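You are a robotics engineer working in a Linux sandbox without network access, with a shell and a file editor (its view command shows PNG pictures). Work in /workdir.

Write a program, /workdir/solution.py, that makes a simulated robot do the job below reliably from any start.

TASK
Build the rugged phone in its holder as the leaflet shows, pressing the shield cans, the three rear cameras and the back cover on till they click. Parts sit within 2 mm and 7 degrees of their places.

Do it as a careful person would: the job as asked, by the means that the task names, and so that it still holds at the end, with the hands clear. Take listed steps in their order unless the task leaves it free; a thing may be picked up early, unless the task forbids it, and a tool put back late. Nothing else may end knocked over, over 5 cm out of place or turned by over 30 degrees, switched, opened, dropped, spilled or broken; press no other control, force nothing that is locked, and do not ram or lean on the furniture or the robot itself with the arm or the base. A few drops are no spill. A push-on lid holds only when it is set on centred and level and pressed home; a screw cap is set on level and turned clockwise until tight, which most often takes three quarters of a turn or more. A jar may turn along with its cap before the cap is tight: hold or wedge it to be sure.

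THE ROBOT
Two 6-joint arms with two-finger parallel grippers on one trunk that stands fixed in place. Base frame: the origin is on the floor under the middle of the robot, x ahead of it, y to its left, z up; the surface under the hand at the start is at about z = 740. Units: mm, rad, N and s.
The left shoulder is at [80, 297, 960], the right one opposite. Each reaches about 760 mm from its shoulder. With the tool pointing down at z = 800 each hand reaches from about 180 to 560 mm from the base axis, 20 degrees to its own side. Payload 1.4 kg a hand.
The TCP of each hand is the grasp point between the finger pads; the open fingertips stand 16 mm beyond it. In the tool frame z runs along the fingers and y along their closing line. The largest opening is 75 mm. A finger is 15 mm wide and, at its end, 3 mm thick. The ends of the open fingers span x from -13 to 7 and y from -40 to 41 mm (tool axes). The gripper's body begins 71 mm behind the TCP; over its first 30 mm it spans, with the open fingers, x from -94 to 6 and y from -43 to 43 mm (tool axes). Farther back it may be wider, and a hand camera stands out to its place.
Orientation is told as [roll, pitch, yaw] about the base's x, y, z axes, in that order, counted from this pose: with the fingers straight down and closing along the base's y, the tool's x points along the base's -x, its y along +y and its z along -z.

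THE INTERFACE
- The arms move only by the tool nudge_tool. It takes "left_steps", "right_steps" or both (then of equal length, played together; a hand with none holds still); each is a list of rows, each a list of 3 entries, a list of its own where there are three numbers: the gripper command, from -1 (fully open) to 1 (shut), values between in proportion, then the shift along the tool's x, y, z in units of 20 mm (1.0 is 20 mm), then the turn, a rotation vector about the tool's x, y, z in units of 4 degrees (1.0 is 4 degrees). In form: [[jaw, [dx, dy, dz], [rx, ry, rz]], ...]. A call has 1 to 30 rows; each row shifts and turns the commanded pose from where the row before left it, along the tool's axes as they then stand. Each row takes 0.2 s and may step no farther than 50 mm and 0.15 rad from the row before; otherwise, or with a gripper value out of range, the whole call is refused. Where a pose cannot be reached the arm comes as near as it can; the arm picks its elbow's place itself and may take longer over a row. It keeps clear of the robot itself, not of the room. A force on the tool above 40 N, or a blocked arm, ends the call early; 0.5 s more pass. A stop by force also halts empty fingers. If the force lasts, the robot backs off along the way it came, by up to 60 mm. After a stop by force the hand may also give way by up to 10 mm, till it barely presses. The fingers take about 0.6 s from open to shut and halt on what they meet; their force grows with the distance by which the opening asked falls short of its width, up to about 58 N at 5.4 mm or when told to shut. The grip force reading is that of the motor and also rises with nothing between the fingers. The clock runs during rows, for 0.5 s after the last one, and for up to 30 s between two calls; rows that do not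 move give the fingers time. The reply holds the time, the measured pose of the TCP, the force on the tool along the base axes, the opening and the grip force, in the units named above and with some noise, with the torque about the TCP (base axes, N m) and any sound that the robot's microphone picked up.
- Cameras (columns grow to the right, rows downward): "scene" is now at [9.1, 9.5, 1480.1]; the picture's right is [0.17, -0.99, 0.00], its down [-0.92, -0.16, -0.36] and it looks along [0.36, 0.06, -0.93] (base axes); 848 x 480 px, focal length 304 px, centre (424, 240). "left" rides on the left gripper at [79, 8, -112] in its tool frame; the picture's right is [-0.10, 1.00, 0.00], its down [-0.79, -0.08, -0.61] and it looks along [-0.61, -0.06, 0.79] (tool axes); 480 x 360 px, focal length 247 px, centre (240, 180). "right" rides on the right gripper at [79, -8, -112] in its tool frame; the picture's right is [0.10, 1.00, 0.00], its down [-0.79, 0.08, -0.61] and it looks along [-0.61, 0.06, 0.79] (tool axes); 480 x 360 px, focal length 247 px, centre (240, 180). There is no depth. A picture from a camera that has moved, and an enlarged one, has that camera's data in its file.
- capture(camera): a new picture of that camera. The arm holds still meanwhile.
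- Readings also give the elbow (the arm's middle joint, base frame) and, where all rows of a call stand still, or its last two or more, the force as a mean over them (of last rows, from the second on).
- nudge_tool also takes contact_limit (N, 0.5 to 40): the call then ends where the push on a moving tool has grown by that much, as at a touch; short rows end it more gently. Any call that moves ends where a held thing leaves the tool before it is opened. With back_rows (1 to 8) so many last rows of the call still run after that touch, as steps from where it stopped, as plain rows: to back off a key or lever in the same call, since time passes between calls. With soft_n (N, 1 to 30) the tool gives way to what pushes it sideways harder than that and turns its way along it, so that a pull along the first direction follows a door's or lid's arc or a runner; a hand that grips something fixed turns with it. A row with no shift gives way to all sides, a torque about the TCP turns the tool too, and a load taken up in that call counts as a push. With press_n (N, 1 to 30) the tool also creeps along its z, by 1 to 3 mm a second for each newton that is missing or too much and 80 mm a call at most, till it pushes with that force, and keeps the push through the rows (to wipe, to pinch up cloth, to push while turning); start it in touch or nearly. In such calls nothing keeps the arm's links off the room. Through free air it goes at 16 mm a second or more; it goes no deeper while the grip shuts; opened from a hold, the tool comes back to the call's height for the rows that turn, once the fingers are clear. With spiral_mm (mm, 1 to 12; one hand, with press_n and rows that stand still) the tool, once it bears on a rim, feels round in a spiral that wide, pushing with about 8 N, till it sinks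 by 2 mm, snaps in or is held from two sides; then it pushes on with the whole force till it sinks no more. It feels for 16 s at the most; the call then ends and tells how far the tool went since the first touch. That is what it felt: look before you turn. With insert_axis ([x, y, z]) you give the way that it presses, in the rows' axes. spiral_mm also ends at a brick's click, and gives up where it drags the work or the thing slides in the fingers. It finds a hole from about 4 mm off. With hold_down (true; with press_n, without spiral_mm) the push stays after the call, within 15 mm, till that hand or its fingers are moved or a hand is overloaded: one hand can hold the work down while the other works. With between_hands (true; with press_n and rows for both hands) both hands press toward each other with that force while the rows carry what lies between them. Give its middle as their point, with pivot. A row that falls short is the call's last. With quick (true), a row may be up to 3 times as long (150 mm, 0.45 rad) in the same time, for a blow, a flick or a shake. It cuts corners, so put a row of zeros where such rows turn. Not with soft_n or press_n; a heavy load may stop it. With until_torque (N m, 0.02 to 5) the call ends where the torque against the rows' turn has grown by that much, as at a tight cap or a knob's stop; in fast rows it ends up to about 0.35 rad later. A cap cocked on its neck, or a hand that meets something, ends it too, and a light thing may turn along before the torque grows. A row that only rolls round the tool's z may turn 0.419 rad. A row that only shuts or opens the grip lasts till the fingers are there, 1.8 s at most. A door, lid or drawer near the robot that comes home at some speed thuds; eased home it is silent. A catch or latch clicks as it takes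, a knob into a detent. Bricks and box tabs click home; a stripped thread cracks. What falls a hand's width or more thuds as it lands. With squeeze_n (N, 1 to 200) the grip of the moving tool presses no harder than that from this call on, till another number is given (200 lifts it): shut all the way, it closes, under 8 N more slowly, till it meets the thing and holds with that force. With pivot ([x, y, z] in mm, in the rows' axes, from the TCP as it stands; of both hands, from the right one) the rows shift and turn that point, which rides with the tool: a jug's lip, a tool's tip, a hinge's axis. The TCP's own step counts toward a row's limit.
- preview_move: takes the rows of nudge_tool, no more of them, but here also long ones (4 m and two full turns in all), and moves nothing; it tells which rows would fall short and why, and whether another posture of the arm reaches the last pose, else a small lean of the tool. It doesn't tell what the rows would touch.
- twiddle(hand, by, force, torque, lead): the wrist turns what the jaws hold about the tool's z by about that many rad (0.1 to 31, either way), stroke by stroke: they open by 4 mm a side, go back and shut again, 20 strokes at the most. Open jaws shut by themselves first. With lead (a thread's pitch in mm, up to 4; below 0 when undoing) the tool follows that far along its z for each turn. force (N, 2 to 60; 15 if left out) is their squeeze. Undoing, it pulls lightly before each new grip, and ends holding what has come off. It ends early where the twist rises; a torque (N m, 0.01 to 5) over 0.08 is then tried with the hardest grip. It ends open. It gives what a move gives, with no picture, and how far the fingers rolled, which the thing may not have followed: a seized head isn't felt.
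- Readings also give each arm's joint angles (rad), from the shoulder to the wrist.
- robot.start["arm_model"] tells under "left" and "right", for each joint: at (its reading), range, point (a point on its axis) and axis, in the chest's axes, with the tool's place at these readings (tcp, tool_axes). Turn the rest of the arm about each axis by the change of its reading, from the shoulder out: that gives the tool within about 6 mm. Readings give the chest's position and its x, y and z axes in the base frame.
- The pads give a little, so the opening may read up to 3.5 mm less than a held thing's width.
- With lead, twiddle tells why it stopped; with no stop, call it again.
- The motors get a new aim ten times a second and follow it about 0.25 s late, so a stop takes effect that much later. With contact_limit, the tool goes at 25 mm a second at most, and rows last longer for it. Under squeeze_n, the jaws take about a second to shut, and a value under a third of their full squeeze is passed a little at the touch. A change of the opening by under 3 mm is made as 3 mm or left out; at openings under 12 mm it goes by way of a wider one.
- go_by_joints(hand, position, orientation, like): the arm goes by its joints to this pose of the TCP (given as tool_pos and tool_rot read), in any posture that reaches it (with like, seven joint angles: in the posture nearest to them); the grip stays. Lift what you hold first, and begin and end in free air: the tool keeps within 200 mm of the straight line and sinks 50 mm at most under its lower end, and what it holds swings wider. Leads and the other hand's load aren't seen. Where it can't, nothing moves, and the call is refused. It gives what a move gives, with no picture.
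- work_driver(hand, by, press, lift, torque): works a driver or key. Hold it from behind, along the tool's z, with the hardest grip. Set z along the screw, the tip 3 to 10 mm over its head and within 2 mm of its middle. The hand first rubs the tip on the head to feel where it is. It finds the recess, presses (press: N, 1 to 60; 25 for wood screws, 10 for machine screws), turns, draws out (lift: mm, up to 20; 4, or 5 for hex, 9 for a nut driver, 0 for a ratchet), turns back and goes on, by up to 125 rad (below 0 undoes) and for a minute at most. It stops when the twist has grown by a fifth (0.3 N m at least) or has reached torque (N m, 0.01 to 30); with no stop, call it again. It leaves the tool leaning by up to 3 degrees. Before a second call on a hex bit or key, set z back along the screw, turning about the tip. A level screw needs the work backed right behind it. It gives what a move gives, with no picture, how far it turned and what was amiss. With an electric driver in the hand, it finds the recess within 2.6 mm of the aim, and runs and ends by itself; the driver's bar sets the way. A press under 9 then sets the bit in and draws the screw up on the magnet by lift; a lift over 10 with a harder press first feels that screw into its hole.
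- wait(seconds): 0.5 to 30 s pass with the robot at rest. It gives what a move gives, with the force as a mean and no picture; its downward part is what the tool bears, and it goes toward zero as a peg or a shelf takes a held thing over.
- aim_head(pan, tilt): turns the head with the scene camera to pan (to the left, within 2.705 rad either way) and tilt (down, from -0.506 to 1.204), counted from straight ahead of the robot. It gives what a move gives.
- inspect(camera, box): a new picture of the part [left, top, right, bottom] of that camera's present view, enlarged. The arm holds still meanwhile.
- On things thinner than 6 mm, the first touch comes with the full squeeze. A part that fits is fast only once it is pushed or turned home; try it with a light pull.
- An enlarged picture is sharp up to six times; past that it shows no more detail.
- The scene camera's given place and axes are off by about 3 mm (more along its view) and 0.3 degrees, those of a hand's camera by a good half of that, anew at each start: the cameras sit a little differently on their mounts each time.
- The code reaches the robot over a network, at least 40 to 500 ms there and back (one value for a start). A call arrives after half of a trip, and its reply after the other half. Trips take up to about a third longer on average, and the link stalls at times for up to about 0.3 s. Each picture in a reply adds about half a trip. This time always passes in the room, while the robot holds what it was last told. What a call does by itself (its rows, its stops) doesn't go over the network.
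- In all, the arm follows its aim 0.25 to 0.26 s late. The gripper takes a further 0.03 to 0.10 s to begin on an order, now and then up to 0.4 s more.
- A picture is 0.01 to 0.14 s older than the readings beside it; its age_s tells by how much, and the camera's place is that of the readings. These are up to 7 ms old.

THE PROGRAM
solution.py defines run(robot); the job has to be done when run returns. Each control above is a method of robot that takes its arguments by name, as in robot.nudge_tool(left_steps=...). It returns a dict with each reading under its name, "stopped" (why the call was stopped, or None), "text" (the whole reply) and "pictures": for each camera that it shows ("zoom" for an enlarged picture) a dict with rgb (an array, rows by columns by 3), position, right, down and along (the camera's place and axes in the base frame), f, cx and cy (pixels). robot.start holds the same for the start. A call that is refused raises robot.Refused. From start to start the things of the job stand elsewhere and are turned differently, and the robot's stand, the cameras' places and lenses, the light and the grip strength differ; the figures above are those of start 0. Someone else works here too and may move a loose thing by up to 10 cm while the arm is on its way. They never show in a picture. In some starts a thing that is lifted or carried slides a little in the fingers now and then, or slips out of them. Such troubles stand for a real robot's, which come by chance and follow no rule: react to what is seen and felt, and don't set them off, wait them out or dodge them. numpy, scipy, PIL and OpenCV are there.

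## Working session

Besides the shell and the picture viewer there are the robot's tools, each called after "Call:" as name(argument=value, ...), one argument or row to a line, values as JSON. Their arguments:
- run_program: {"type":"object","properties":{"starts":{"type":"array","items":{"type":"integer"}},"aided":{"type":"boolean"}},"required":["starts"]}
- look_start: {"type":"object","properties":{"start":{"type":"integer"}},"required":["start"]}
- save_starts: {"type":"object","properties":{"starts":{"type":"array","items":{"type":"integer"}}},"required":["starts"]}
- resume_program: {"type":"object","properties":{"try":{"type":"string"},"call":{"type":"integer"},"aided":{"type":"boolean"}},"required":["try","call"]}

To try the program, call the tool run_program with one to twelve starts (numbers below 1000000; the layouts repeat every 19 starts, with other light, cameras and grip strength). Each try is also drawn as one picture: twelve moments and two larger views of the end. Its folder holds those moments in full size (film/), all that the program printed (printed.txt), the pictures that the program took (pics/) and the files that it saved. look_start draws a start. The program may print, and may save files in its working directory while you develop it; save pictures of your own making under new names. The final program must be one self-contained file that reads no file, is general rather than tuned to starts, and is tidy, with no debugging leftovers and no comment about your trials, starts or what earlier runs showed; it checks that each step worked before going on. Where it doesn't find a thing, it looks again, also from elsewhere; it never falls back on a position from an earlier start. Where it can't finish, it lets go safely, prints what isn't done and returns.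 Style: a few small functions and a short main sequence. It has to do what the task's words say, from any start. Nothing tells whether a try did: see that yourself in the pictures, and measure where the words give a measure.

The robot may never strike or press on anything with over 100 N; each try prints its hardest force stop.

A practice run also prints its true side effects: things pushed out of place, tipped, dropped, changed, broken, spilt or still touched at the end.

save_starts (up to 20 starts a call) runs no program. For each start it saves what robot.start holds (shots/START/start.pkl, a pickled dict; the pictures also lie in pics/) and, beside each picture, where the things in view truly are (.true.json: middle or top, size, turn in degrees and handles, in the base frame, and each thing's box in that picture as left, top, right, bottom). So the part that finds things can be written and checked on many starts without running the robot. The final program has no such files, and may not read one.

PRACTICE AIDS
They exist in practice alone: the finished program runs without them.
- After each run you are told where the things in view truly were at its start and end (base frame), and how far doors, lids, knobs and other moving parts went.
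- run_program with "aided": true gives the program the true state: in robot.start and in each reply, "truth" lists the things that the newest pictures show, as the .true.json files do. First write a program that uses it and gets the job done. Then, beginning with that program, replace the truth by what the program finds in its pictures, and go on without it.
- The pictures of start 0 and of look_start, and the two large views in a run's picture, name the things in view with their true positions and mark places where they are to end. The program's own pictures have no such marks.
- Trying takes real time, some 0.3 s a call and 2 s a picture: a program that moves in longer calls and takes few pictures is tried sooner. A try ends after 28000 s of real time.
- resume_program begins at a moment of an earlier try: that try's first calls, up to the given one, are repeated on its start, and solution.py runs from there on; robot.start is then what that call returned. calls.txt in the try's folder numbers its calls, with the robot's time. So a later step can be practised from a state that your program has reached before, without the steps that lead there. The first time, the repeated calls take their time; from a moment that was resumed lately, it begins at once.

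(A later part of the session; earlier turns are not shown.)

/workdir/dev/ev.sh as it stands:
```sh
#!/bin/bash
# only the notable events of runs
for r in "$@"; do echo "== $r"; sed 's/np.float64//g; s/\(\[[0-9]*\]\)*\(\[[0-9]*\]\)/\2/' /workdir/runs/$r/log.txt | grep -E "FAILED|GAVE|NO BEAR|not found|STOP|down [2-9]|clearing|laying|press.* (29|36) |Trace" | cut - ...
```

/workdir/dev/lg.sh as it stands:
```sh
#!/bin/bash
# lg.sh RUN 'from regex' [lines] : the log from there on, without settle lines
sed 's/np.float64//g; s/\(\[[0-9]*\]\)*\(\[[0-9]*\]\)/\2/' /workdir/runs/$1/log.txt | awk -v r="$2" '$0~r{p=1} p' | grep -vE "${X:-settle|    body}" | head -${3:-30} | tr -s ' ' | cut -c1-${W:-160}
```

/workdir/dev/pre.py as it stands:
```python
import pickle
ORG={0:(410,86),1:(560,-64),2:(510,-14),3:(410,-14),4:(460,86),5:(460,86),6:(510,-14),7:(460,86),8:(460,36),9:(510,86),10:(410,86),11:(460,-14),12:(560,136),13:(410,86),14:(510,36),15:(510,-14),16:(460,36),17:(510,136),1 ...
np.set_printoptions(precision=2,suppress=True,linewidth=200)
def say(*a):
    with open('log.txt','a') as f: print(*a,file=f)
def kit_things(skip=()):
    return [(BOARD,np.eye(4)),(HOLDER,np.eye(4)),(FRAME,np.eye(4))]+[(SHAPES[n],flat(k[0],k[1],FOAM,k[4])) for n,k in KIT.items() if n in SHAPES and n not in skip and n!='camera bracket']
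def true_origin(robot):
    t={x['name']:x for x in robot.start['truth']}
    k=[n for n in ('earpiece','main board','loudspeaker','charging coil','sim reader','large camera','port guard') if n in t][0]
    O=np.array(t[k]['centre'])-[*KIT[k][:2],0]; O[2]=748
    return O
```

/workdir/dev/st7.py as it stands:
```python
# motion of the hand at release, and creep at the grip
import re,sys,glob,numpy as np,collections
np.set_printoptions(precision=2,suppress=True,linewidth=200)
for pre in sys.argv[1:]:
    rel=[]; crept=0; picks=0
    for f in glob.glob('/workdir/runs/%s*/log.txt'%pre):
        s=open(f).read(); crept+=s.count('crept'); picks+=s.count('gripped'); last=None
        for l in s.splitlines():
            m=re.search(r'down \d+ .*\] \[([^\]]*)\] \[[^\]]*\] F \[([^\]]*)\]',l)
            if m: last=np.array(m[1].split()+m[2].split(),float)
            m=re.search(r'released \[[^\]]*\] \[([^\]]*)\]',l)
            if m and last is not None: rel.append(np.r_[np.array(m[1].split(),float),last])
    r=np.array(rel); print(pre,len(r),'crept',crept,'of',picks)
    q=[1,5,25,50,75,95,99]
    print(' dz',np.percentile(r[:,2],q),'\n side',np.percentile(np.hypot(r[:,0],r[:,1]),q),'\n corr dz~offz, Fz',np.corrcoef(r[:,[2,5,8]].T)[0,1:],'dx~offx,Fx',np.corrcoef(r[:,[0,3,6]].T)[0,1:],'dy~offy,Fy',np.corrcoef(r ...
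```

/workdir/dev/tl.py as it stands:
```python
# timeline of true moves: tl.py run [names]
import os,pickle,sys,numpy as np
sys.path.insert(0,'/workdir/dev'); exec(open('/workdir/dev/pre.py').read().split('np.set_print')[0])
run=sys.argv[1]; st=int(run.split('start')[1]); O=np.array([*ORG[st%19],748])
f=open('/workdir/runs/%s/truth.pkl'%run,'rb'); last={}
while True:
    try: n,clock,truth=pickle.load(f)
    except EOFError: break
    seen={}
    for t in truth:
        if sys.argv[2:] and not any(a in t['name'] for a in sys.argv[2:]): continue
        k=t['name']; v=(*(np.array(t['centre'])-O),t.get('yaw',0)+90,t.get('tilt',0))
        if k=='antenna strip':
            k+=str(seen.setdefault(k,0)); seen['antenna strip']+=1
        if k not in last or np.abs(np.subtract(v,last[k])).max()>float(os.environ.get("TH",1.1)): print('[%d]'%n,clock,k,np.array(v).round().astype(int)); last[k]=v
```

Call:
run_program(
  starts=[124,125,126,127,128,129,130,131,132,133,134,135],
  aided=true,
)

```text
start 124: the program ran to its end; ended at 1342 s after 777 calls; force stops 0; side effects: none; picture: runs/070_start124/film.png
truly, at the start (base frame, mm): earpiece middle [453.0, 311.0, 759.0], turned 0.0 degrees; selfie camera middle [453.0, 361.0, 759.0], turned -90.0 degrees; headphone socket middle [453.0, 408.0, 759.0], turned -90.0 degrees; loudspeaker middle [453.0, -169.0, 759.0], turned -90.0 degrees; vibration motor middle [453.0, -229.0, 759.0], turned -90.0 degrees; sim reader middle [388.0, -169.0, 759.0], turned 0.0 degrees; antenna strip middle [398.0, -229.0, 759.0], turned -90.0 degrees; antenna strip middle [353.0, -229.0, 759.0], turned -90.0 degrees; main board middle [413.0, 246.0, 758.0], turned -90.0 degrees; camera bracket middle [209.0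, 226.0, 751.0], turned -126.0 degrees; charge port board middle [283.0, -169.0, 758.0], turned -90.0 degrees; port guard middle [283.0, -229.0, 759.0], turned -90.0 degrees; flat battery middle [423.0, -82.0, 760.0], turned -90.0 degrees; charging coil middle [288.0, -84.0, 758.0], turned -90.0 degrees; long shield can middle [383.0, 311.0, 758.0], turned -90.0 degrees; short shield can middle [383.0, 361.0, 758.0], turned 0.0 degrees
truly, at the end (base frame, mm): rugged back cover middle [410.0, 86.0, 775.0], turned -90.0 degrees; phone job board middle [348.0, 86.0, 752.0], turned -90.0 degrees; rugged phone frame middle [410.0, 86.0, 767.0], turned -90.0 degrees

start 125: the program ran to its end; ended at 1309 s after 811 calls; force stops 0; side effects: none; picture: runs/070_start125/film.png
truly, at the start (base frame, mm): earpiece middle [503.0, 211.0, 759.0], turned 0.0 degrees; selfie camera middle [503.0, 261.0, 759.0], turned -90.0 degrees; headphone socket middle [503.0, 308.0, 759.0], turned -90.0 degrees; loudspeaker middle [503.0, -269.0, 759.0], turned -90.0 degrees; vibration motor middle [503.0, -329.0, 759.0], turned -90.0 degrees; sim reader middle [438.0, -269.0, 759.0], turned 0.0 degrees; antenna strip middle [448.0, -329.0, 759.0], turned -90.0 degrees; antenna strip middle [403.0, -329.0, 759.0], turned -90.0 degrees; main board middle [463.0, 146.0, 758.0], turned -90.0 degrees; camera bracket middle [290.0, 271.0, 751.0], turned -139.0 degrees; charge port board middle [333.0, -269.0, 758.0], turned -90.0 degrees; port guard middle [333.0, -329.0, 759.0], turned -90.0 degrees; flat battery middle [473.0, -182.0, 760.0], turned -90.0 degrees; charging coil middle [338.0, -184.0, 758.0], turned -90.0 degrees; long shield can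 middle [433.0, 211.0, 758.0], turned -90.0 degrees; short shield can middle [433.0, 261.0, 758.0], turned 0.0 degrees
truly, at the end (base frame, mm): loudspeaker middle [439.0, -71.0, 767.0], turned -90.0 degrees; antenna strip middle [428.0, -49.0, 767.0], turned -90.0 degrees; charging coil middle [460.0, -25.0, 773.0], turned -90.0 degrees; rugged back cover middle [460.0, -15.0, 776.0], turned -90.0 degrees

start 126: the program ran to its end; ended at 2361 s after 1260 calls; force stops 0; side effects: none; picture: runs/070_start126/film.png
truly, at the start (base frame, mm): earpiece middle [603.0, 361.0, 759.0], turned 0.0 degrees; headphone socket middle [603.0, 458.0, 759.0], turned -90.0 degrees; loudspeaker middle [603.0, -119.0, 759.0], turned -90.0 degrees; sim reader middle [538.0, -119.0, 759.0], turned 0.0 degrees; main board middle [563.0, 296.0, 758.0], turned -90.0 degrees; camera bracket middle [541.0, 451.0, 751.0], turned 120.0 degrees; charge port board middle [433.0, -119.0, 758.0], turned -90.0 degrees; port guard middle [433.0, -179.0, 759.0], turned -90.0 degrees; flat battery middle [573.0, -32.0, 760.0], turned -90.0 degrees; charging coil middle [438.0, -34.0, 758.0], turned -90.0 degrees; long shield can middle [533.0, 361.0, 758.0], turned -90.0 degrees; short shield can middle [533.0, 411.0, 758.0], turned 0.0 degrees; large camera middle [463.0, 361.0, 760.0], turned -90.0 degrees; medium camera middle [463.0, 411.0, 760.0], turned -90.0 degrees; small camera middle [463.0, 458.0, 760.0], turned -90.0 degrees; rugged back cover middle [425.0, 114.0, 760.0], turned 91.0 degrees
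truly, at the end (base frame, mm): rugged back cover middle [561.0, 136.0, 775.0], turned -90.0 degrees; phone job board middle [498.0, 136.0, 752.0], turned -90.0 degrees; rugged phone frame middle [561.0, 136.0, 767.0], turned -90.0 degrees

start 127: the program ran to its end; ended at 1652 s after 1097 calls; force stops 0; side effects: none; picture: runs/070_start127/film.png
truly, at the start (base frame, mm): earpiece middle [453.0, 311.0, 759.0], turned 0.0 degrees; selfie camera middle [453.0, 361.0, 759.0], turned -90.0 degrees; headphone socket middle [453.0, 408.0, 759.0], turned -90.0 degrees; loudspeaker middle [453.0, -169.0, 759.0], turned -90.0 degrees; vibration motor middle [453.0, -229.0, 759.0], turned -90.0 degrees; sim reader middle [388.0, -169.0, 759.0], turned 0.0 degrees; antenna strip middle [398.0, -229.0, 759.0], turned -90.0 degrees; antenna strip middle [353.0, -229.0, 759.0], turned -90.0 degrees; main board middle [413.0, 246.0, 758.0], turned -90.0 degrees; camera bracket middle [220.0, 344.0, 751.0], turned 178.0 degrees; charge port board middle [283.0, -169.0, 758.0], turned -90.0 degrees; port guard middle [283.0, -229.0, 759.0], turned -90.0 degrees; flat battery middle [423.0, -82.0, 760.0], turned -90.0 degrees; charging coil middle [288.0, -84.0, 758.0], turned -90.0 degrees; long shield can middle [383.0, 311.0, 758.0], turned -90.0 degrees; short shield can middle [383.0, 361.0, 758.0], turned 0.0 degrees
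truly, at the end (base frame, mm): rugged back cover middle [410.0, 86.0, 775.0], turned -90.0 degrees; phone job board middle [348.0, 86.0, 752.0], turned -90.0 degrees; rugged phone frame middle [410.0, 86.0, 767.0], turned -90.0 degrees

start 128: the program ran to its end; ended at 1892 s after 991 calls; force stops 0; side effects: none; picture: runs/070_start128/film.png
truly, at the start (base frame, mm): earpiece middle [553.0, 261.0, 759.0], turned 0.0 degrees; headphone socket middle [553.0, 358.0, 759.0], turned -90.0 degrees; loudspeaker middle [553.0, -219.0, 759.0], turned -90.0 degrees; vibration motor middle [553.0, -279.0, 759.0], turned -90.0 degrees; sim reader middle [488.0, -219.0, 759.0], turned 0.0 degrees; antenna strip middle [498.0, -279.0, 759.0], turned -90.0 degrees; antenna strip middle [453.0, -279.0, 759.0], turned -90.0 degrees; main board middle [513.0, 196.0, 758.0], turned -90.0 degrees; camera bracket middle [464.0, 213.0, 756.0], turned 73.0 degrees; charge port board middle [383.0, -219.0, 758.0], turned -90.0 degrees; port guard middle [383.0, -279.0, 759.0], turned -90.0 degrees; flat battery middle [523.0, -132.0, 760.0], turned -90.0 degrees; charging coil middle [388.0, -134.0, 758.0], turned -90.0 degrees; long shield can middle [483.0, 261.0, 758.0], turned -90.0 degrees; large camera middle [413.0, 261.0, 760.0], turned -90.0 degrees; medium camera middle [413.0, 311.0, 760.0], turned -90.0 degrees
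truly, at the end (base frame, mm): rugged back cover middle [511.0, 36.0, 775.0], turned -90.0 degrees

start 129: the program ran to its end; ended at 1810 s after 819 calls; force stops 0; side effects: none; picture: runs/070_start129/film.png
truly, at the start (base frame, mm): earpiece middle [553.0, 211.0, 759.0], turned 0.0 degrees; selfie camera middle [553.0, 261.0, 759.0], turned -90.0 degrees; headphone socket middle [553.0, 308.0, 759.0], turned -90.0 degrees; loudspeaker middle [553.0, -269.0, 759.0], turned -90.0 degrees; vibration motor middle [553.0, -329.0, 759.0], turned -90.0 degrees; sim reader middle [488.0, -269.0, 759.0], turned 0.0 degrees; antenna strip middle [498.0, -329.0, 759.0], turned -90.0 degrees; antenna strip middle [453.0, -329.0, 759.0], turned -90.0 degrees; main board middle [513.0, 146.0, 758.0], turned -90.0 degrees; camera bracket middle [349.0, 281.0, 751.0], turned 136.0 degrees; charge port board middle [383.0, -269.0, 758.0], turned -90.0 degrees; port guard middle [383.0, -329.0, 759.0], turned -90.0 degrees; flat battery middle [523.0, -182.0, 760.0], turned -90.0 degrees; charging coil middle [388.0, -184.0, 758.0], turned -90.0 degrees; long shield can middle [483.0, 211.0, 758.0], turned -90.0 degrees; short shield can middle [483.0, 261.0, 758.0], turned 0.0 degrees
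truly, at the end (base frame, mm): headphone socket middle [489.0, 51.0, 767.0], turned -90.0 degrees; loudspeaker middle [496.0, -80.0, 770.0], turned -89.0 degrees; vibration motor middle [522.0, -79.0, 771.0], turned -68.0 degrees; sim reader middle [542.0, -81.0, 773.0], turned -91.0 degrees; antenna strip middle [548.0, -8.0, 771.0], turned -90.0 degrees; antenna strip middle [453.0, -329.0, 759.0], turned -90.0 degrees; main board middle [515.0, 24.0, 770.0], turned -89.0 degrees; camera bracket middle [515.0, 23.0, 775.0], turned -86.0 degrees; charge port board middle [517.0, -97.0, 773.0], turned -88.0 degrees; port guard middle [505.0, -113.0, 763.0], turned -140.0 degrees; flat battery middle [523.0, -182.0, 760.0], turned -90.0 degrees; charging coil middle [388.0, -184.0, 758.0], turned -90.0 degrees; large camera middle [492.0, 30.0, 773.0], turned -90.0 degrees; medium camera middle [516.0, 31.0, 774.0], turned -90.0 degrees; rugged back cover middle [368.0, -14.0, 760.0], turned -90.0 degrees
Stopped because the far antenna strip is not to be found. Not fitted: far antenna strip, near antenna strip, battery, charging coil, back cover.

start 130: the program ran to its end; ended at 1397 s after 799 calls; force stops 0; side effects: none; picture: runs/070_start130/film.png
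truly, at the start (base frame, mm): earpiece middle [503.0, 261.0, 759.0], turned 0.0 degrees; selfie camera middle [503.0, 311.0, 759.0], turned -90.0 degrees; headphone socket middle [503.0, 358.0, 759.0], turned -90.0 degrees; loudspeaker middle [503.0, -219.0, 759.0], turned -90.0 degrees; vibration motor middle [503.0, -279.0, 759.0], turned -90.0 degrees; sim reader middle [438.0, -219.0, 759.0], turned 0.0 degrees; antenna strip middle [448.0, -279.0, 759.0], turned -90.0 degrees; antenna strip middle [403.0, -279.0, 759.0], turned -90.0 degrees; main board middle [463.0, 196.0, 758.0], turned -90.0 degrees; camera bracket middle [284.0, 375.0, 751.0], turned 47.0 degrees; charge port board middle [333.0, -219.0, 758.0], turned -90.0 degrees; port guard middle [333.0, -279.0, 759.0], turned -90.0 degrees; flat battery middle [473.0, -132.0, 760.0], turned -90.0 degrees; charging coil middle [338.0, -134.0, 758.0], turned -90.0 degrees; long shield can middle [433.0, 261.0, 758.0], turned -90.0 degrees; short shield can middle [433.0, 311.0, 758.0], turned 0.0 degrees
truly, at the end (base frame, mm): rugged back cover middle [460.0, 36.0, 775.0], turned -90.0 degrees

start 131: the program ran to its end; ended at 1570 s after 873 calls; force stops 0; side effects: none; picture: runs/070_start131/film.png
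truly, at the start (base frame, mm): earpiece middle [553.0, 361.0, 759.0], turned 0.0 degrees; selfie camera middle [553.0, 411.0, 759.0], turned -90.0 degrees; headphone socket middle [553.0, 458.0, 759.0], turned -90.0 degrees; loudspeaker middle [553.0, -119.0, 759.0], turned -90.0 degrees; vibration motor middle [553.0, -179.0, 759.0], turned -90.0 degrees; sim reader middle [488.0, -119.0, 759.0], turned 0.0 degrees; antenna strip middle [498.0, -179.0, 759.0], turned -90.0 degrees; antenna strip middle [453.0, -179.0, 759.0], turned -90.0 degrees; main board middle [513.0, 296.0, 758.0], turned -90.0 degrees; camera bracket middle [331.0, 339.0, 751.0], turned 135.0 degrees; charge port board middle [383.0, -119.0, 758.0], turned -90.0 degrees; port guard middle [383.0, -179.0, 759.0], turned -90.0 degrees; flat battery middle [523.0, -32.0, 760.0], turned -90.0 degrees; charging coil middle [388.0, -34.0, 758.0], turned -90.0 degrees; long shield can middle [483.0, 361.0, 758.0], turned -90.0 degrees; short shield can middle [483.0, 411.0, 758.0], turned 0.0 degrees
truly, at the end (base frame, mm): rugged back cover middle [510.0, 136.0, 775.0], turned -90.0 degrees; phone job board middle [448.0, 136.0, 752.0], turned -90.0 degrees; rugged phone frame middle [510.0, 136.0, 767.0], turned -90.0 degrees

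start 132: the program ran to its end; ended at 1732 s after 953 calls; force stops 0; side effects: none; picture: runs/070_start132/film.png
truly, at the start (base frame, mm): earpiece middle [553.0, 311.0, 759.0], turned 0.0 degrees; selfie camera middle [553.0, 361.0, 759.0], turned -90.0 degrees; headphone socket middle [553.0, 408.0, 759.0], turned -90.0 degrees; loudspeaker middle [553.0, -169.0, 759.0], turned -90.0 degrees; vibration motor middle [553.0, -229.0, 759.0], turned -90.0 degrees; sim reader middle [488.0, -169.0, 759.0], turned 0.0 degrees; antenna strip middle [498.0, -229.0, 759.0], turned -90.0 degrees; antenna strip middle [453.0, -229.0, 759.0], turned -90.0 degrees; main board middle [513.0, 246.0, 758.0], turned -90.0 degrees; camera bracket middle [328.0, 305.0, 751.0], turned -129.0 degrees; charge port board middle [383.0, -169.0, 758.0], turned -90.0 degrees; port guard middle [383.0, -229.0, 759.0], turned -90.0 degrees; flat battery middle [523.0, -82.0, 760.0], turned -90.0 degrees; charging coil middle [388.0, -84.0, 758.0], turned -90.0 degrees; long shield can middle [483.0, 311.0, 758.0], turned -90.0 degrees; short shield can middle [483.0, 361.0, 758.0], turned 0.0 degrees
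truly, at the end (base frame, mm): rugged back cover middle [511.0, 86.0, 775.0], turned -90.0 degrees; phone job board middle [448.0, 86.0, 752.0], turned -90.0 degrees

start 133: the program ran to its end; ended at 1547 s after 1039 calls; force stops 0; side effects: none; picture: runs/070_start133/film.png
truly, at the start (base frame, mm): earpiece middle [453.0, 311.0, 759.0], turned 0.0 degrees; selfie camera middle [453.0, 361.0, 759.0], turned -90.0 degrees; headphone socket middle [453.0, 408.0, 759.0], turned -90.0 degrees; loudspeaker middle [453.0, -169.0, 759.0], turned -90.0 degrees; vibration motor middle [453.0, -229.0, 759.0], turned -90.0 degrees; sim reader middle [388.0, -169.0, 759.0], turned 0.0 degrees; antenna strip middle [398.0, -229.0, 759.0], turned -90.0 degrees; antenna strip middle [353.0, -229.0, 759.0], turned -90.0 degrees; main board middle [413.0, 246.0, 758.0], turned -90.0 degrees; camera bracket middle [216.0, 283.0, 751.0], turned -20.0 degrees; charge port board middle [283.0, -169.0, 758.0], turned -90.0 degrees; port guard middle [283.0, -229.0, 759.0], turned -90.0 degrees; flat battery middle [423.0, -82.0, 760.0], turned -90.0 degrees; charging coil middle [288.0, -84.0, 758.0], turned -90.0 degrees; long shield can middle [383.0, 311.0, 758.0], turned -90.0 degrees; short shield can middle [383.0, 361.0, 758.0], turned 0.0 degrees
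truly, at the end (base frame, mm): rugged back cover middle [410.0, 85.0, 775.0], turned -90.0 degrees; phone job board middle [348.0, 86.0, 752.0], turned -90.0 degrees; rugged phone frame middle [410.0, 85.0, 767.0], turned -90.0 degrees

start 134: the program ran to its end; ended at 1681 s after 889 calls; force stops 0; side effects: none; picture: runs/070_start134/film.png
truly, at the start (base frame, mm): earpiece middle [603.0, 161.0, 759.0], turned 0.0 degrees; selfie camera middle [603.0, 211.0, 759.0], turned -90.0 degrees; headphone socket middle [603.0, 258.0, 759.0], turned -90.0 degrees; loudspeaker middle [603.0, -319.0, 759.0], turned -90.0 degrees; vibration motor middle [603.0, -379.0, 759.0], turned -90.0 degrees; antenna strip middle [548.0, -379.0, 759.0], turned -90.0 degrees; antenna strip middle [503.0, -379.0, 759.0], turned -90.0 degrees; main board middle [563.0, 96.0, 758.0], turned -90.0 degrees; camera bracket middle [406.0, 291.0, 749.0], turned 93.0 degrees; charge port board middle [433.0, -319.0, 758.0], turned -90.0 degrees; port guard middle [433.0, -379.0, 759.0], turned -90.0 degrees; flat battery middle [573.0, -232.0, 760.0], turned -90.0 degrees; charging coil middle [438.0, -234.0, 758.0], turned -90.0 degrees; long shield can middle [533.0, 161.0, 758.0], turned -90.0 degrees; short shield can middle [533.0, 211.0, 758.0], turned 0.0 degrees; large camera middle [463.0, 161.0, 760.0], turned -90.0 degrees
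truly, at the end (base frame, mm): earpiece middle [560.0, 10.0, 767.0], turned -90.0 degrees; headphone socket middle [535.0, 10.0, 767.0], turned -90.0 degrees; loudspeaker middle [540.0, -121.0, 767.0], turned -90.0 degrees; vibration motor middle [565.0, -120.0, 767.0], turned -90.0 degrees; sim reader middle [587.0, -121.0, 766.0], turned -90.0 degrees; antenna strip middle [592.0, -50.0, 767.0], turned -90.0 degrees; antenna strip middle [503.0, -379.0, 759.0], turned -90.0 degrees; main board middle [561.0, -16.0, 768.0], turned -90.0 degrees; camera bracket middle [560.0, -16.0, 771.0], turned -89.0 degrees; charge port board middle [561.0, -138.0, 768.0], turned -91.0 degrees; port guard middle [561.0, -138.0, 770.0], turned -90.0 degrees; flat battery middle [573.0, -233.0, 760.0], turned -90.0 degrees; charging coil middle [438.0, -234.0, 758.0], turned -90.0 degrees; large camera middle [538.0, -10.0, 772.0], turned -90.0 degrees; medium camera middle [562.0, -10.0, 772.0], turned -89.0 degrees; rugged back cover middle [376.0, -57.0, 760.0], turned -86.0 degrees
Stopped because the far antenna strip does not go in. Not fitted: far antenna strip, near antenna strip, battery, charging coil, back cover.

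start 135: the program ran to its end; ended at 1637 s after 863 calls; force stops 0; side effects: none; picture: runs/070_start135/film.png
truly, at the start (base frame, mm): earpiece middle [553.0, 211.0, 759.0], turned 0.0 degrees; selfie camera middle [553.0, 261.0, 759.0], turned -90.0 degrees; headphone socket middle [553.0, 308.0, 759.0], turned -90.0 degrees; loudspeaker middle [553.0, -269.0, 759.0], turned -90.0 degrees; vibration motor middle [553.0, -329.0, 759.0], turned -90.0 degrees; sim reader middle [488.0, -269.0, 759.0], turned 0.0 degrees; antenna strip middle [498.0, -329.0, 759.0], turned -90.0 degrees; antenna strip middle [453.0, -329.0, 759.0], turned -90.0 degrees; main board middle [513.0, 146.0, 758.0], turned -90.0 degrees; camera bracket middle [354.0, 327.0, 751.0], turned 157.0 degrees; charge port board middle [383.0, -269.0, 758.0], turned -90.0 degrees; port guard middle [383.0, -329.0, 759.0], turned -90.0 degrees; flat battery middle [523.0, -182.0, 760.0], turned -90.0 degrees; charging coil middle [388.0, -184.0, 758.0], turned -90.0 degrees; long shield can middle [483.0, 211.0, 758.0], turned -90.0 degrees; short shield can middle [483.0, 261.0, 758.0], turned 0.0 degrees
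truly, at the end (base frame, mm): rugged back cover middle [510.0, -14.0, 775.0], turned -90.0 degrees
```

```bash
cd /workdir; python3 dev/fin.py 070 | sed "s/'[a-z ]* unseen',\? \?//g"; N=14 dev/ev.sh $(cd runs; ls -d 070*) | grep -v "down [2-4]"; python3 dev/st7.py 070; python3 - <<'EOF'
import re,glob,numpy as np
np.set_printoptions(precision=2,suppress=True)
r=np.array([m.split() for f in glob.glob('/workdir/runs/070*/log.txt') for m in re.findall(r'released \[([^\]]*)\]',open(f).read())],float)
print(np.percentile(r[:,2],[1,5,25,50,75,95,99]),np.percentile(np.hypot(r[:,0],r[:,1]),[1,5,25,50,75,95,99]))
EOF
```

```text
070_start124 []
070_start125 []
070_start126 ['rugged back cover@178/178 [1. 0. 2.] yaw 0 tilt 0']
070_start127 []
070_start128 []
070_start129 ['earpiece@148/148 [ 5. -9.  1.] yaw 1 tilt 2', 'selfie camera@148/148 [  5. -11.   4.] yaw 4 tilt 16', 'headphone socket@148/148 [ 5. -9.  0.] yaw 0 tilt 2', 'loudspeaker@148/148 [ 7.  -9.5  3. ] yaw 1 tilt 2', 'vibration motor@148/148 [ 7.  -8.5  4. ] yaw 22 tilt 2', 'sim reader@148/148 [  5.8 -10.5   7. ] yaw -1 tilt 12', 'main board@148/148 [ 5.  -9.5  2. ] yaw 1 tilt 3', 'camera bracket@148/148 [  5.  -10.5   4. ] yaw 4 tilt 3', 'charge port board@148/148 [ 7. -9.  5.] yaw 2 tilt 2', 'port guard@148/148 [ -5. -25.  -7.] yaw -50 tilt 46', 'antenna strip+@148/148 [ 5.4 -8.   4. ] yaw 0 tilt 3', 'antenna strip- unseen', 'flat battery@148/148 [  13. -160.   -7.] yaw 0 tilt 0', 'charging coil@148/148 [-122. -160.  -15.] yaw 0 tilt 0', 'long shield can@148/148 [  6. -10.   1.] yaw 1 tilt 3', 'large camera@148/148 [  5. -10.   1.] yaw 0 tilt 3', ]
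070_start130 []
070_start131 ['rugged back cover@134/134 [0. 0. 2.] yaw 0 tilt 0']
070_start132 []
070_start133 ['flat battery@108/108 [ 0. -3.  2.] yaw 0 tilt 2', 'charging coil@108/108 [ 0. -1.  2.] yaw 0 tilt 2', 'rugged back cover@16/108 [-195.   44.  -15.] yaw -6 tilt 0']
070_start134 ['antenna strip+@147/147 [-0.6  0.   0. ] yaw 0 tilt 56', 'antenna strip- unseen', 'flat battery@147/147 [  13. -161.   -7.] yaw 0 tilt 0', 'charging coil@147/147 [-122. -160.  -15.] yaw 0 tilt 0', ]
070_start135 []
== 070_start124
== 070_start125
  not found: this is not the camera bracket
  not found: nothing here looks like the camera bracket
== 070_start126
STOP stopped in row 12 (left hand): the arm was blocked (hand on something outside); the commanded pose is now the measured one [-
FAILED sim reader the sim reader is not where it was [('left', 28.1), ('right', 27.0)] False
  not found: this is not the sim reader
  down 5 rim 8.0 1.7 [0.78 0.68] [ 1.68 -1.78 10.14] [-1.9 -0.1  0.2] F [-5.4  2.2  2.9]  width 45.2
  down 6 rim 8.0 1.7 [0.77 0.66] [ 0.83 -2.37 10.15] [-1.4  0.1 -0.1] F [ 3.4 -0.4  4.7]  width 45.2
  down 7 rim 8.0 1.7 [0.8  0.68] [0.91 0.83 9.23] [-1.   0.2  0.2] F [-5.4  2.5  2.1]  width 45.2
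  down 8 rim 8.0 1.7 [0.77 0.67] [ 2.4  -2.51  9.97] [-1.8 -0.1  0.1] F [-1.2  1.2  2.3]  width 45.2
  down 9 rim 8.0 1.7 [0.77 0.66] [ 1.79 -3.26  9.93] [-1.4 -0.1 -0.1] F [ 3.7 -1.   2.5]  width 45.2
FAILED charge port board the charge port board does not seat [('left', 45.2), ('right', 27.0)] True
  laying aside charge port board 15.372531048993949 [-127.   -255.      7.85]
== 070_start127
FAILED camera bracket the camera bracket is not where it was [('left', 75.2), ('right', 75.2)] False
  not found: this is not the camera bracket
FAILED camera bracket the robot's body is in the way [('left', 75.2), ('right', 75.2)] False
STOP stopped in row 12 (left hand): the arm was blocked (hand on something outside); the commanded pose is now the measured one [0
== 070_start128
clearing camera bracket
  down 5 rim 3.0 1.7 [0.76 0.67] [-1.1  -0.82  1.95] [-0.4  0.2  0. ] F [-2.4  1.9  1.2]  width 40.2
  down 6 rim 3.0 1.7 [0.76 0.7 ] [ 0.4  -0.36  3.81] [-0.6 -0.  -0.1] F [ 0.7 -0.4  2.4]  width 40.2
  down 7 rim 3.0 1.7 [0.77 0.69] [-0.33 -0.36  3.59] [-0.5  0.1  0.1] F [-4.1  2.   2.7]  width 40.2
  down 8 rim 3.0 1.7 [0.75 0.68] [-1.13 -0.35  1.97] [-0.5  0.4 -0.1] F [-3.9  2.2  0.6]  width 40.2
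FAILED charging coil the charging coil lies amiss [('left', 46.2), ('right', 66.1)] False
== 070_start129
STOP stopped in row 3 (right hand): the held thing left the tool; the commanded pose is now the measured one [-0.8 -0.5 -0.7] 23.0
FAILED far antenna strip stopped in row 3 (right hand): the held thing left the tool; the commanded pose is now the measured one [
FAILED far antenna strip no grip suits the far antenna strip [('left', 40.1), ('right', 75.0)] False
      6   not found: this is not the far antenna strip
  not found: nothing here looks like the far antenna strip
      3   not found: this is not the far antenna strip
GAVE UP the far antenna strip is not to be found
== 070_start130
      2   not found: nothing here looks like the camera bracket
  down 5 rim 8.0 1.7 [0.79 0.69] [ 0.14 -0.06  0.33] [ 0.  -0.1  0. ] F [ 2.5  0.9 -0.3]  width 45.1
FAILED far antenna strip the far antenna strip lies amiss [('left', 47.0), ('right', 16.8)] False
== 070_start131
FAILED selfie camera the selfie camera lies amiss [('left', 23.8), ('right', 74.9)] False
== 070_start132
FAILED far antenna strip the far antenna strip lies amiss [('left', 17.0), ('right', 17.0)] False
      2   not found: this is not the far antenna strip
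FAILED charging coil the charging coil does not seat [('left', 40.0), ('right', 66.0)] True
  laying aside charging coil 8.384716311290319 [-160.  240.    0.]
== 070_start133
  not found: this is not the camera bracket
  not found: the robot's body is in the way
  down 5 rim 3.0 1.7 [0.8  0.59] [0.03 0.04 2.31] [-0.5  0.2  0.2] F [-0.7  1.7  1.7]  width 40.3
  down 6 rim 3.0 1.7 [0.78 0.61] [-0.32  0.62  2.33] [-0.4  0.5  0.2] F [-2.3  0.9  2.4]  width 40.3
STOP stopped in row 11 (left hand): the arm was blocked (hand on something outside); the commanded pose is now the measured one [1
== 070_start134
  not found: nothing here looks like the camera bracket
  not found: this is not the camera bracket
  down 5 rim 1.5 1.7 [0.75 0.66] [ 2.88 -0.62  0.52] [-0.2  0.1 -0.3] F [-0.7  0.3  1.9]  width 10.8
  down 6 rim 1.5 1.7 [0.76 0.67] [ 1.92 -0.14 -0.56] [-0.2  0.2  0. ] F [-2.9  2.4  0.9]  width 10.8
  down 7 rim 1.5 1.7 [0.76 0.66] [ 1.67 -2.07  1.4 ] [-0.5 -0.3 -0.2] F [ 2.1 -1.6  0.5]  width 10.8
  down 8 rim 1.5 1.7 [0.79 0.66] [ 1.72  0.46 -0.4 ] [-0.3  0.2 -0. ] F [-2.8  2.4 -1.2]  width 10.8
FAILED far antenna strip the far antenna strip lies amiss [('left', 46.8), ('right', 22.9)] False
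== 070_start135
      2   not found: nothing here looks like the camera bracket
STOP stopped in row 8 (right hand): the held thing left the tool; the commanded pose is now the measured one [-1.5 -1.9 -0.2] 22.6
FAILED battery stopped in row 8 (right hand): the held thing left the tool; the commanded pose is now the measured one [('left', 4
  not found: this is not the battery
FAILED back cover the fingers do not get round the back cover [('left', 43.0), ('right', 75.0)] False
STOP stopped in row 12 (right hand): the arm was blocked (hand on something outside); the commanded pose is now the measured one [
070 264 crept 7 of 264
 dz [-0.96 -0.5  -0.02  0.    0.1   0.94  1.86] 
 side [0.   0.01 0.09 0.25 0.76 1.69 2.83] 
 corr dz~offz, Fz [ 0.02 -0.04] dx~offx,Fx [ 0.03 -0.09] dy~offy,Fy [ 0.03 -0.01]
[-0.08  0.    0.2   0.31  0.6   1.69  2.74] [0.02 0.05 0.15 0.23 0.42 0.85 1.73]
```

```bash
cd /workdir && python3 dev/tl.py 070_start129 antenna frame | head -20; dev/lg.sh 070_start129 '^far antenna' 22; echo; python3 dev/tl.py 070_start134 antenna | head; dev/lg.sh 070_start134 '^far antenna' 30
```

```text
[0] None antenna strip0 [ -12 -315   11    0    0]
[0] None antenna strip1 [ -57 -315   11    0    0]
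[92] None antenna strip0 [30 11 27  0  1]
[92] None antenna strip0 [33 14 19  0  0]
[92] None antenna strip0 [38  6 23  0  3]
far antenna strip right 0 25 cost 4.32 [22 3] clock 1326.5
[90] see [0.98 0.94] 0.86 [ 0.11 -0.13 -0. ] [-0. -0. 0.4] ev 0.36
[91] see [0.97 0.95] 0.87 [ 0.01 0.04 -0. ] [-0. -0. -0.1] ev 0.31
[92] see [0.98 0.96] 0.87 [-0.01 -0.05 -0. ] [-0. -0. -0.2] ev 0.32
 gripped 19.0 of 20 in hand [-0.75 0.31 0.51] [ 0.03 -0. -0.34]
 down 0 rim 1.5 1.7 [0.74 0.65] [0.01 0.18 0.56] [ 0.1 -0.1 0.2] F [-4.4 -3.1 -0.2] width 19.0
 released [0.73 0.42 0.44] [ 0.67 0.07 -0.65] 0.4
STOP stopped in row 3 (right hand): the held thing left the tool; the commanded pose is now the measured one [-0.8 -0.5 -0.7] 23.0 stopped in row 3 (right hand)
FAILED far antenna strip stopped in row 3 (right hand): the held thing left the tool; the commanded pose is now the measured one [('left', 40.1), ('right', 23.0
[98] examined far antenna strip [0.53 0.14 0.53 0.14] [34.35 15.01 13.45] 0.6 lean 3.8 evidence 0.2 
AGAIN far antenna strip [ 1.75 1.01 -1.95] [ 1.2 -3.6 0.6]
FAILED far antenna strip no grip suits the far antenna strip [('left', 40.1), ('right', 75.0)] False
[104] examined far antenna strip [0.59 0.14 0.59 0.14] [34.9 15.14 12.98] 0.8 lean 4.9 evidence 0.21 buried
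 not found: this is not the far antenna strip
[105] search far antenna strip [34.35 15.01 0. ] 0.491 [ 28.97 -131.14 0. ] -90
[110] examined far antenna strip [0.19 0.08 0.19 0.08] [ 29.66 -141.03 20.71] -74.8 lean 48.1 evidence -0.46 
 not found: this is not the far antenna strip
[111] search far antenna strip [ 0 90 0] 0.55 [-18.46 -50.77 0. ] -180
[116] examined far antenna strip [0.2 0.07 0.2 0.07] [-32.91 -39.49 23.91] 1.8 lean 1.4 evidence -0.35 
 not found: this is not the far antenna strip
[117] search far antenna strip [ 0 -90 0] 0.556 [-21.54 -36.15 0. ] -180
[122] examined far antenna strip [0.19 0.2 0.19 0.2 ] [-36.09 -63.67 39.83] 21.7 lean 34.7 evidence -0.39 

[0] None antenna strip0 [ -12 -315   11    0    0]
[0] None antenna strip1 [ -57 -315   11    0    0]
[92] None antenna strip0 [33 12 28  0  1]
[92] None antenna strip0 [34 14 19  0  0]
[92] None antenna strip0 [32 14 19  0 56]
far antenna strip right 0 30 cost 7.19 [22 3] clock 1442.4
[91] see [1. 0.98] 0.87 [ 0.12 0.03 -0. ] [-0. -0. 0.3] ev 0.34
[92] see [0.99 0.99] 0.87 [0.16 0.01 0. ] [ 0. -0. -0.1] ev 0.31
 gripped 18.9 of 20 in hand [-0.3 0.79 -0.5 ] [ 0.04 -0.13 -0.06]
 down 0 rim 1.5 1.7 [0.76 0.7 ] [ 1. -0.09 -0.73] [0.1 0. 0.1] F [5.4 1.6 0.5] width 18.9
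 released [1.85 0.25 3.99] [ 0.03 -1.07 -0.37] -0.1
[93] see [0.72 0.69] 0.24 [1.11 0. 0.05] [ 0. 0.8 -0.1] | 0.45 [-4.48 0.09 -0.28] [ 0.2 -0.2 0.2] ev -0.26
 left [ 1. -0.09 0. ] [0. 0. 0.1]
FAILED far antenna strip the far antenna strip lies amiss [('left', 46.8), ('right', 22.9)] False
[99] examined far antenna strip [0.61 0.09 0.61 0.09] [32.44 14.56 13.81] 0.6 lean 21.3 evidence 0.19 
AGAIN far antenna strip [-0.16 0.56 -1.59] [ 1.1 -21.3 0.7]
FAILED far antenna strip no grip suits the far antenna strip [('left', 46.8), ('right', 75.0)] False
[105] examined far antenna strip [0.55 0.05 0.55 0.05] [32.9 14.64 13.75] 0.4 lean 23.8 evidence 0.21 
AGAIN far antenna strip [ 0.3 0.64 -1.65] [ 1.1 -23.8 0.6]
FAILED far antenna strip no grip suits the far antenna strip [('left', 46.8), ('right', 75.0)] False
[111] examined far antenna strip [0.63 0.1 0.63 0.1 ] [33.19 14.32 14.77] 0.2 lean 31.6 evidence 0.2 
AGAIN far antenna strip [ 0.59 0.32 -0.63] [ 0.5 -31.6 0.3]
FAILED far antenna strip no grip suits the far antenna strip [('left', 46.8), ('right', 75.0)] False
[117] examined far antenna strip [0.79 0.08 0.79 0.08] [34.84 14.2 17.14] -0.7 lean 61.8 evidence 0.11 
AGAIN far antenna strip [2.24 0.2 1.74] [ 0.8 -61.8 0.1]
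FAILED far antenna strip no grip suits the far antenna strip [('left', 46.8), ('right', 75.0)] False
[123] examined far antenna strip [0.84 0.06 0.84 0.06] [35.12 14.37 16.81] -0.5 lean 61.4 evidence 0.12 
AGAIN far antenna strip [2.52 0.37 1.41] [ 1.2 -61.3 0.4]
FAILED far antenna strip no grip suits the far antenna strip [('left', 46.8), ('right', 75.0)] False
[129] examined far antenna strip [0.82 0.07 0.82 0.07] [34.97 14.3 16.95] -0.7 lean 61.6 evidence 0.12 
AGAIN far antenna strip [2.37 0.3 1.55] [ 1.1 -61.6 0.3]
FAILED far antenna strip no grip suits the far antenna strip [('left', 46.8), ('right', 75.0)] False
[135] examined far antenna strip [0.81 0.08 0.81 0.08] [34.92 14.27 17.05] -0.9 lean 61.8 evidence 0.12 
AGAIN far antenna strip [2.32 0.27 1.65] [ 1.1 -61.8 0.1]
FAILED far antenna strip no grip suits the far antenna strip [('left', 46.8), ('right', 75.0)] False
```

```bash
cd /workdir && python3 dev/tl.py 070_start133 battery coil | head -20; dev/lg.sh 070_start133 '^battery' 42; echo; dev/lg.sh 070_start125 '^back cover' 30
```

```text
[0] None flat battery [  13 -168   12    0    0]
[0] None charging coil [-122 -170   10    0    0]
[94] None flat battery [  0 -11  37   0   0]
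[94] None flat battery [  0 -11  21   0   1]
[101] None charging coil [  0 -10  37   0   1]
[101] None charging coil [  0 -11  27   0   1]
[101] None charging coil [  0 -13  29   0   1]
[101] None charging coil [  0 -11  27   0   1]
battery right 90 20 cost 1.77 [21 12] clock 1188.8
[92] see [0.76 0.74] 0.84 [-0.05 0.81 0.02] [0.1 0. 0. ] ev 0.58
[94] see [0.77 0.75] 0.87 [-0.14 0.37 0.01] [-0.1 -0.1 0.1] ev 0.57
 gripped 53.0 of 54 in hand [ 0.02 -0.95 -0.23] [-0.16 0.01 0.08]
 down 0 rim 9.2 1.7 [0.79 0.72] [-0.41 -0.89 1.54] [-0.3 0.2 -0.2] F [-1. -0.4 1.3] width 53.0
 released [0.09 0.21 0.2 ] [ 0.19 -0.13 0.04] 0.0
[95] see [0.78 0.69] 0.78 [ 0.29 -0.12 0.26] [-1. 0.5 -0.2] ev 0.7
 left [-0.11 -1.02 0.26] [-1. 0.5 -0.4]
DONE battery 1207
charging coil left 30 0 cost 1.88 [8 8] clock 834.5
[97] see [0.94 0.94] 0.79 [0.75 0.27 0.01] [ 0.2 0.2 -0.2] ev 0.6
[99] see [0.97 0.97] 0.83 [-0.07 0.16 -0.01] [ 0. 0.1 -0. ] ev 0.57
[101] see [0.96 0.96] 0.83 [-0.45 -0.51 -0.01] [ 0.1 -0. -0. ] ev 0.58
 gripped 40.3 of 41.6 in hand [-1.31 0.36 -0.6 ] [ 0.18 0.14 -0.12]
 down 0 rim 3.0 1.7 [0.79 0.6 ] [-0.27 0.5 2.03] [-0.9 0.4 -0.2] F [-3.6 1.8 1.2] width 40.3
 down 1 rim 3.0 1.7 [0.79 0.6 ] [ 0.02 -2.27 3.9 ] [-0.5 -0.1 -0.2] F [-0.6 1.7 2.8] width 40.3
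 down 2 rim 3.0 1.7 [0.8 0.6] [ 0.37 -1.35 4.02] [-0.5 0. -0.1] F [-0.3 -0.5 2.5] width 40.3
 down 3 rim 3.0 1.7 [0.8 0.6] [-0.58 -2.01 3.98] [-0.6 0.2 0.1] F [-1.5 1.2 2.5] width 40.3
 down 4 rim 3.0 1.7 [0.8 0.61] [ 0.62 -1.49 3.93] [-0.6 -0.1 0. ] F [-0.8 0.9 1. ] width 40.3
 down 5 rim 3.0 1.7 [0.8 0.59] [0.03 0.04 2.31] [-0.5 0.2 0.2] F [-0.7 1.7 1.7] width 40.3
 down 6 rim 3.0 1.7 [0.78 0.61] [-0.32 0.62 2.33] [-0.4 0.5 0.2] F [-2.3 0.9 2.4] width 40.3
 released [-0.53 0.19 0.7 ] [ 0.32 0.17 -0. ] -0.3
[102] see [0.78 0.58] 0.68 [ 0.52 -0.49 0.16] [ 0.3 0.7 -0.4] ev 0.63
 left [0.2 0.13 0.16] [ 0.3 0.7 -0.3]
DONE charging coil 1409
back cover right 90 10 cost 4.54 [22. 12.] ('via', array([-120., 0., 0.]), (0.0)) clock 1247.8
[103] see [0.92 0.92] 0.99 [-0.1 0.35 0. ] [-0.2 0.1 -0.2] ev 0.7
[104] see [0.93 0.91] 0.96 [ 0.08 -0.14 -0. ] [0. 0.1 0. ] ev 0.71
 gripped 24.2 of 25.5 in hand [-0.18 0.22 0.93] [0.13 0.06 0.14]
 down 0 rim 0.0 2.3 [0.81 0.83] [-0.02 -0.62 0.12] [0. 0.3 0.1] F [-1. -0.7 0.6] width 24.2
 released [-0.03 0.2 0.38] [0.66 0.53 0.25] -0.3
[105] see [0.8 0.81] 0.96 [-0.01 -0.49 -0.25] [-0. -0.8 -0.1] ev 0.76
 left [-0.04 -1.11 -0.25] [-0. -0.8 0. ]
AGAIN back cover [-120.04 2.79 -15.65] [-0. -0.8 0. ]
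back cover left 0 0 cost 4.9 [4. 4.] clock 1380.0
[106] see [0.82 0.79] 1.0 [-0.03 0.79 -0.03] [-0.2 0.5 -0.1] ev 0.74
[107] see [1. 1.] 1.0 [ 0.17 0.65 -0.02] [-0. 0.4 0.2] ev 0.74
 gripped 68.2 of 71.0 in hand [-0.11 0.26 0.41] [ 0.12 0.48 -0.02]
 down 0 rim 12.1 2.3 [0.98 0.98] [0.05 0.21 0.76] [-0.1 -0. 0.1] F [ 1.7 -2.7 1. ] width 71.0
 released [ 0.23 -0.31 0.3 ] [-0.21 0.25 -0. ] 0.0
[108] see [0.95 0.96] 1.0 [ 0.03 -0.02 -0.42] [0.2 0.6 0.2] ev 0.63
 left [0.08 0.19 0.78] [0.2 0.6 0.2]

back cover left 90 5 cost 0.2 [22. 12.] ('via', array([-160., 0., 0.]), (150.0)) clock 728.9
[99] see [0.83 0.84] 1.0 [-0.43 -0.01 -0.01] [ 0.2 0.1 -0.3] ev 0.69
[100] see [0.87 0.88] 0.99 [-0.01 0.16 -0.01] [0.1 0. 0.1] ev 0.66
 gripped 24.1 of 25.5 in hand [ 0.63 -0.49 0.23] [ 0.15 -0.05 -0.17]
 down 0 rim 0.0 2.3 [0.88 0.89] [0.25 0.89 0.31] [ 0.1 0. -0.1] F [ 0.1 -1.6 1.5] width 24.1
 released [0.13 0.05 0.31] [ 0.28 0.15 -0.18] -0.4
[101] see [0.93 0.94] 1.0 [ 0.31 -0.16 -0.13] [0.5 0. 0.1] ev 0.71
 left [ 0.55 0.73 -0.13] [ 0.5 0. -0. ]
AGAIN back cover [-160.84 3.55 -15.53] [ 0.2 0.7 150. ]
back cover right 0 15 cost 4.92 [4. 4.] clock 1172.9
[102] see [0.99 0.99] 0.91 [-0.77 -0.05 -0.02] [-0.3 0.1 0.1] ev 0.65
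[103] see [0.98 0.98] 0.92 [-0.16 1.94 -0.02] [-0.1 0. -0.1] ev 0.63
[104] see [0.98 0.98] 0.92 [-0.4 -0.27 -0.02] [-0. -0. -0.] ev 0.64
 gripped 67.0 of 71.0 in hand [-1.07 1.38 -0.31] [ 0.14 -0.2 0.09]
 down 0 rim 12.1 2.3 [0.97 0.94] [-0.4 -0.61 0.73] [0.3 0.4 0.1] F [1.6 1.4 1.3] width 70.9
 released [-0.18 -0.13 0.5 ] [1.21 0.59 0.31] -0.1
[105] see [0.97 0.93] 0.96 [ 0.19 -0.26 -0.33] [-0. 0.3 0.1] ev 0.65
 left [-0.21 -0.88 0.87] [-0. 0.3 0.2]
 on [0.86 0.28 1.14] 
 press right 15 True [-2.2 -2.2 -0.1]
DONE back cover 1316
```

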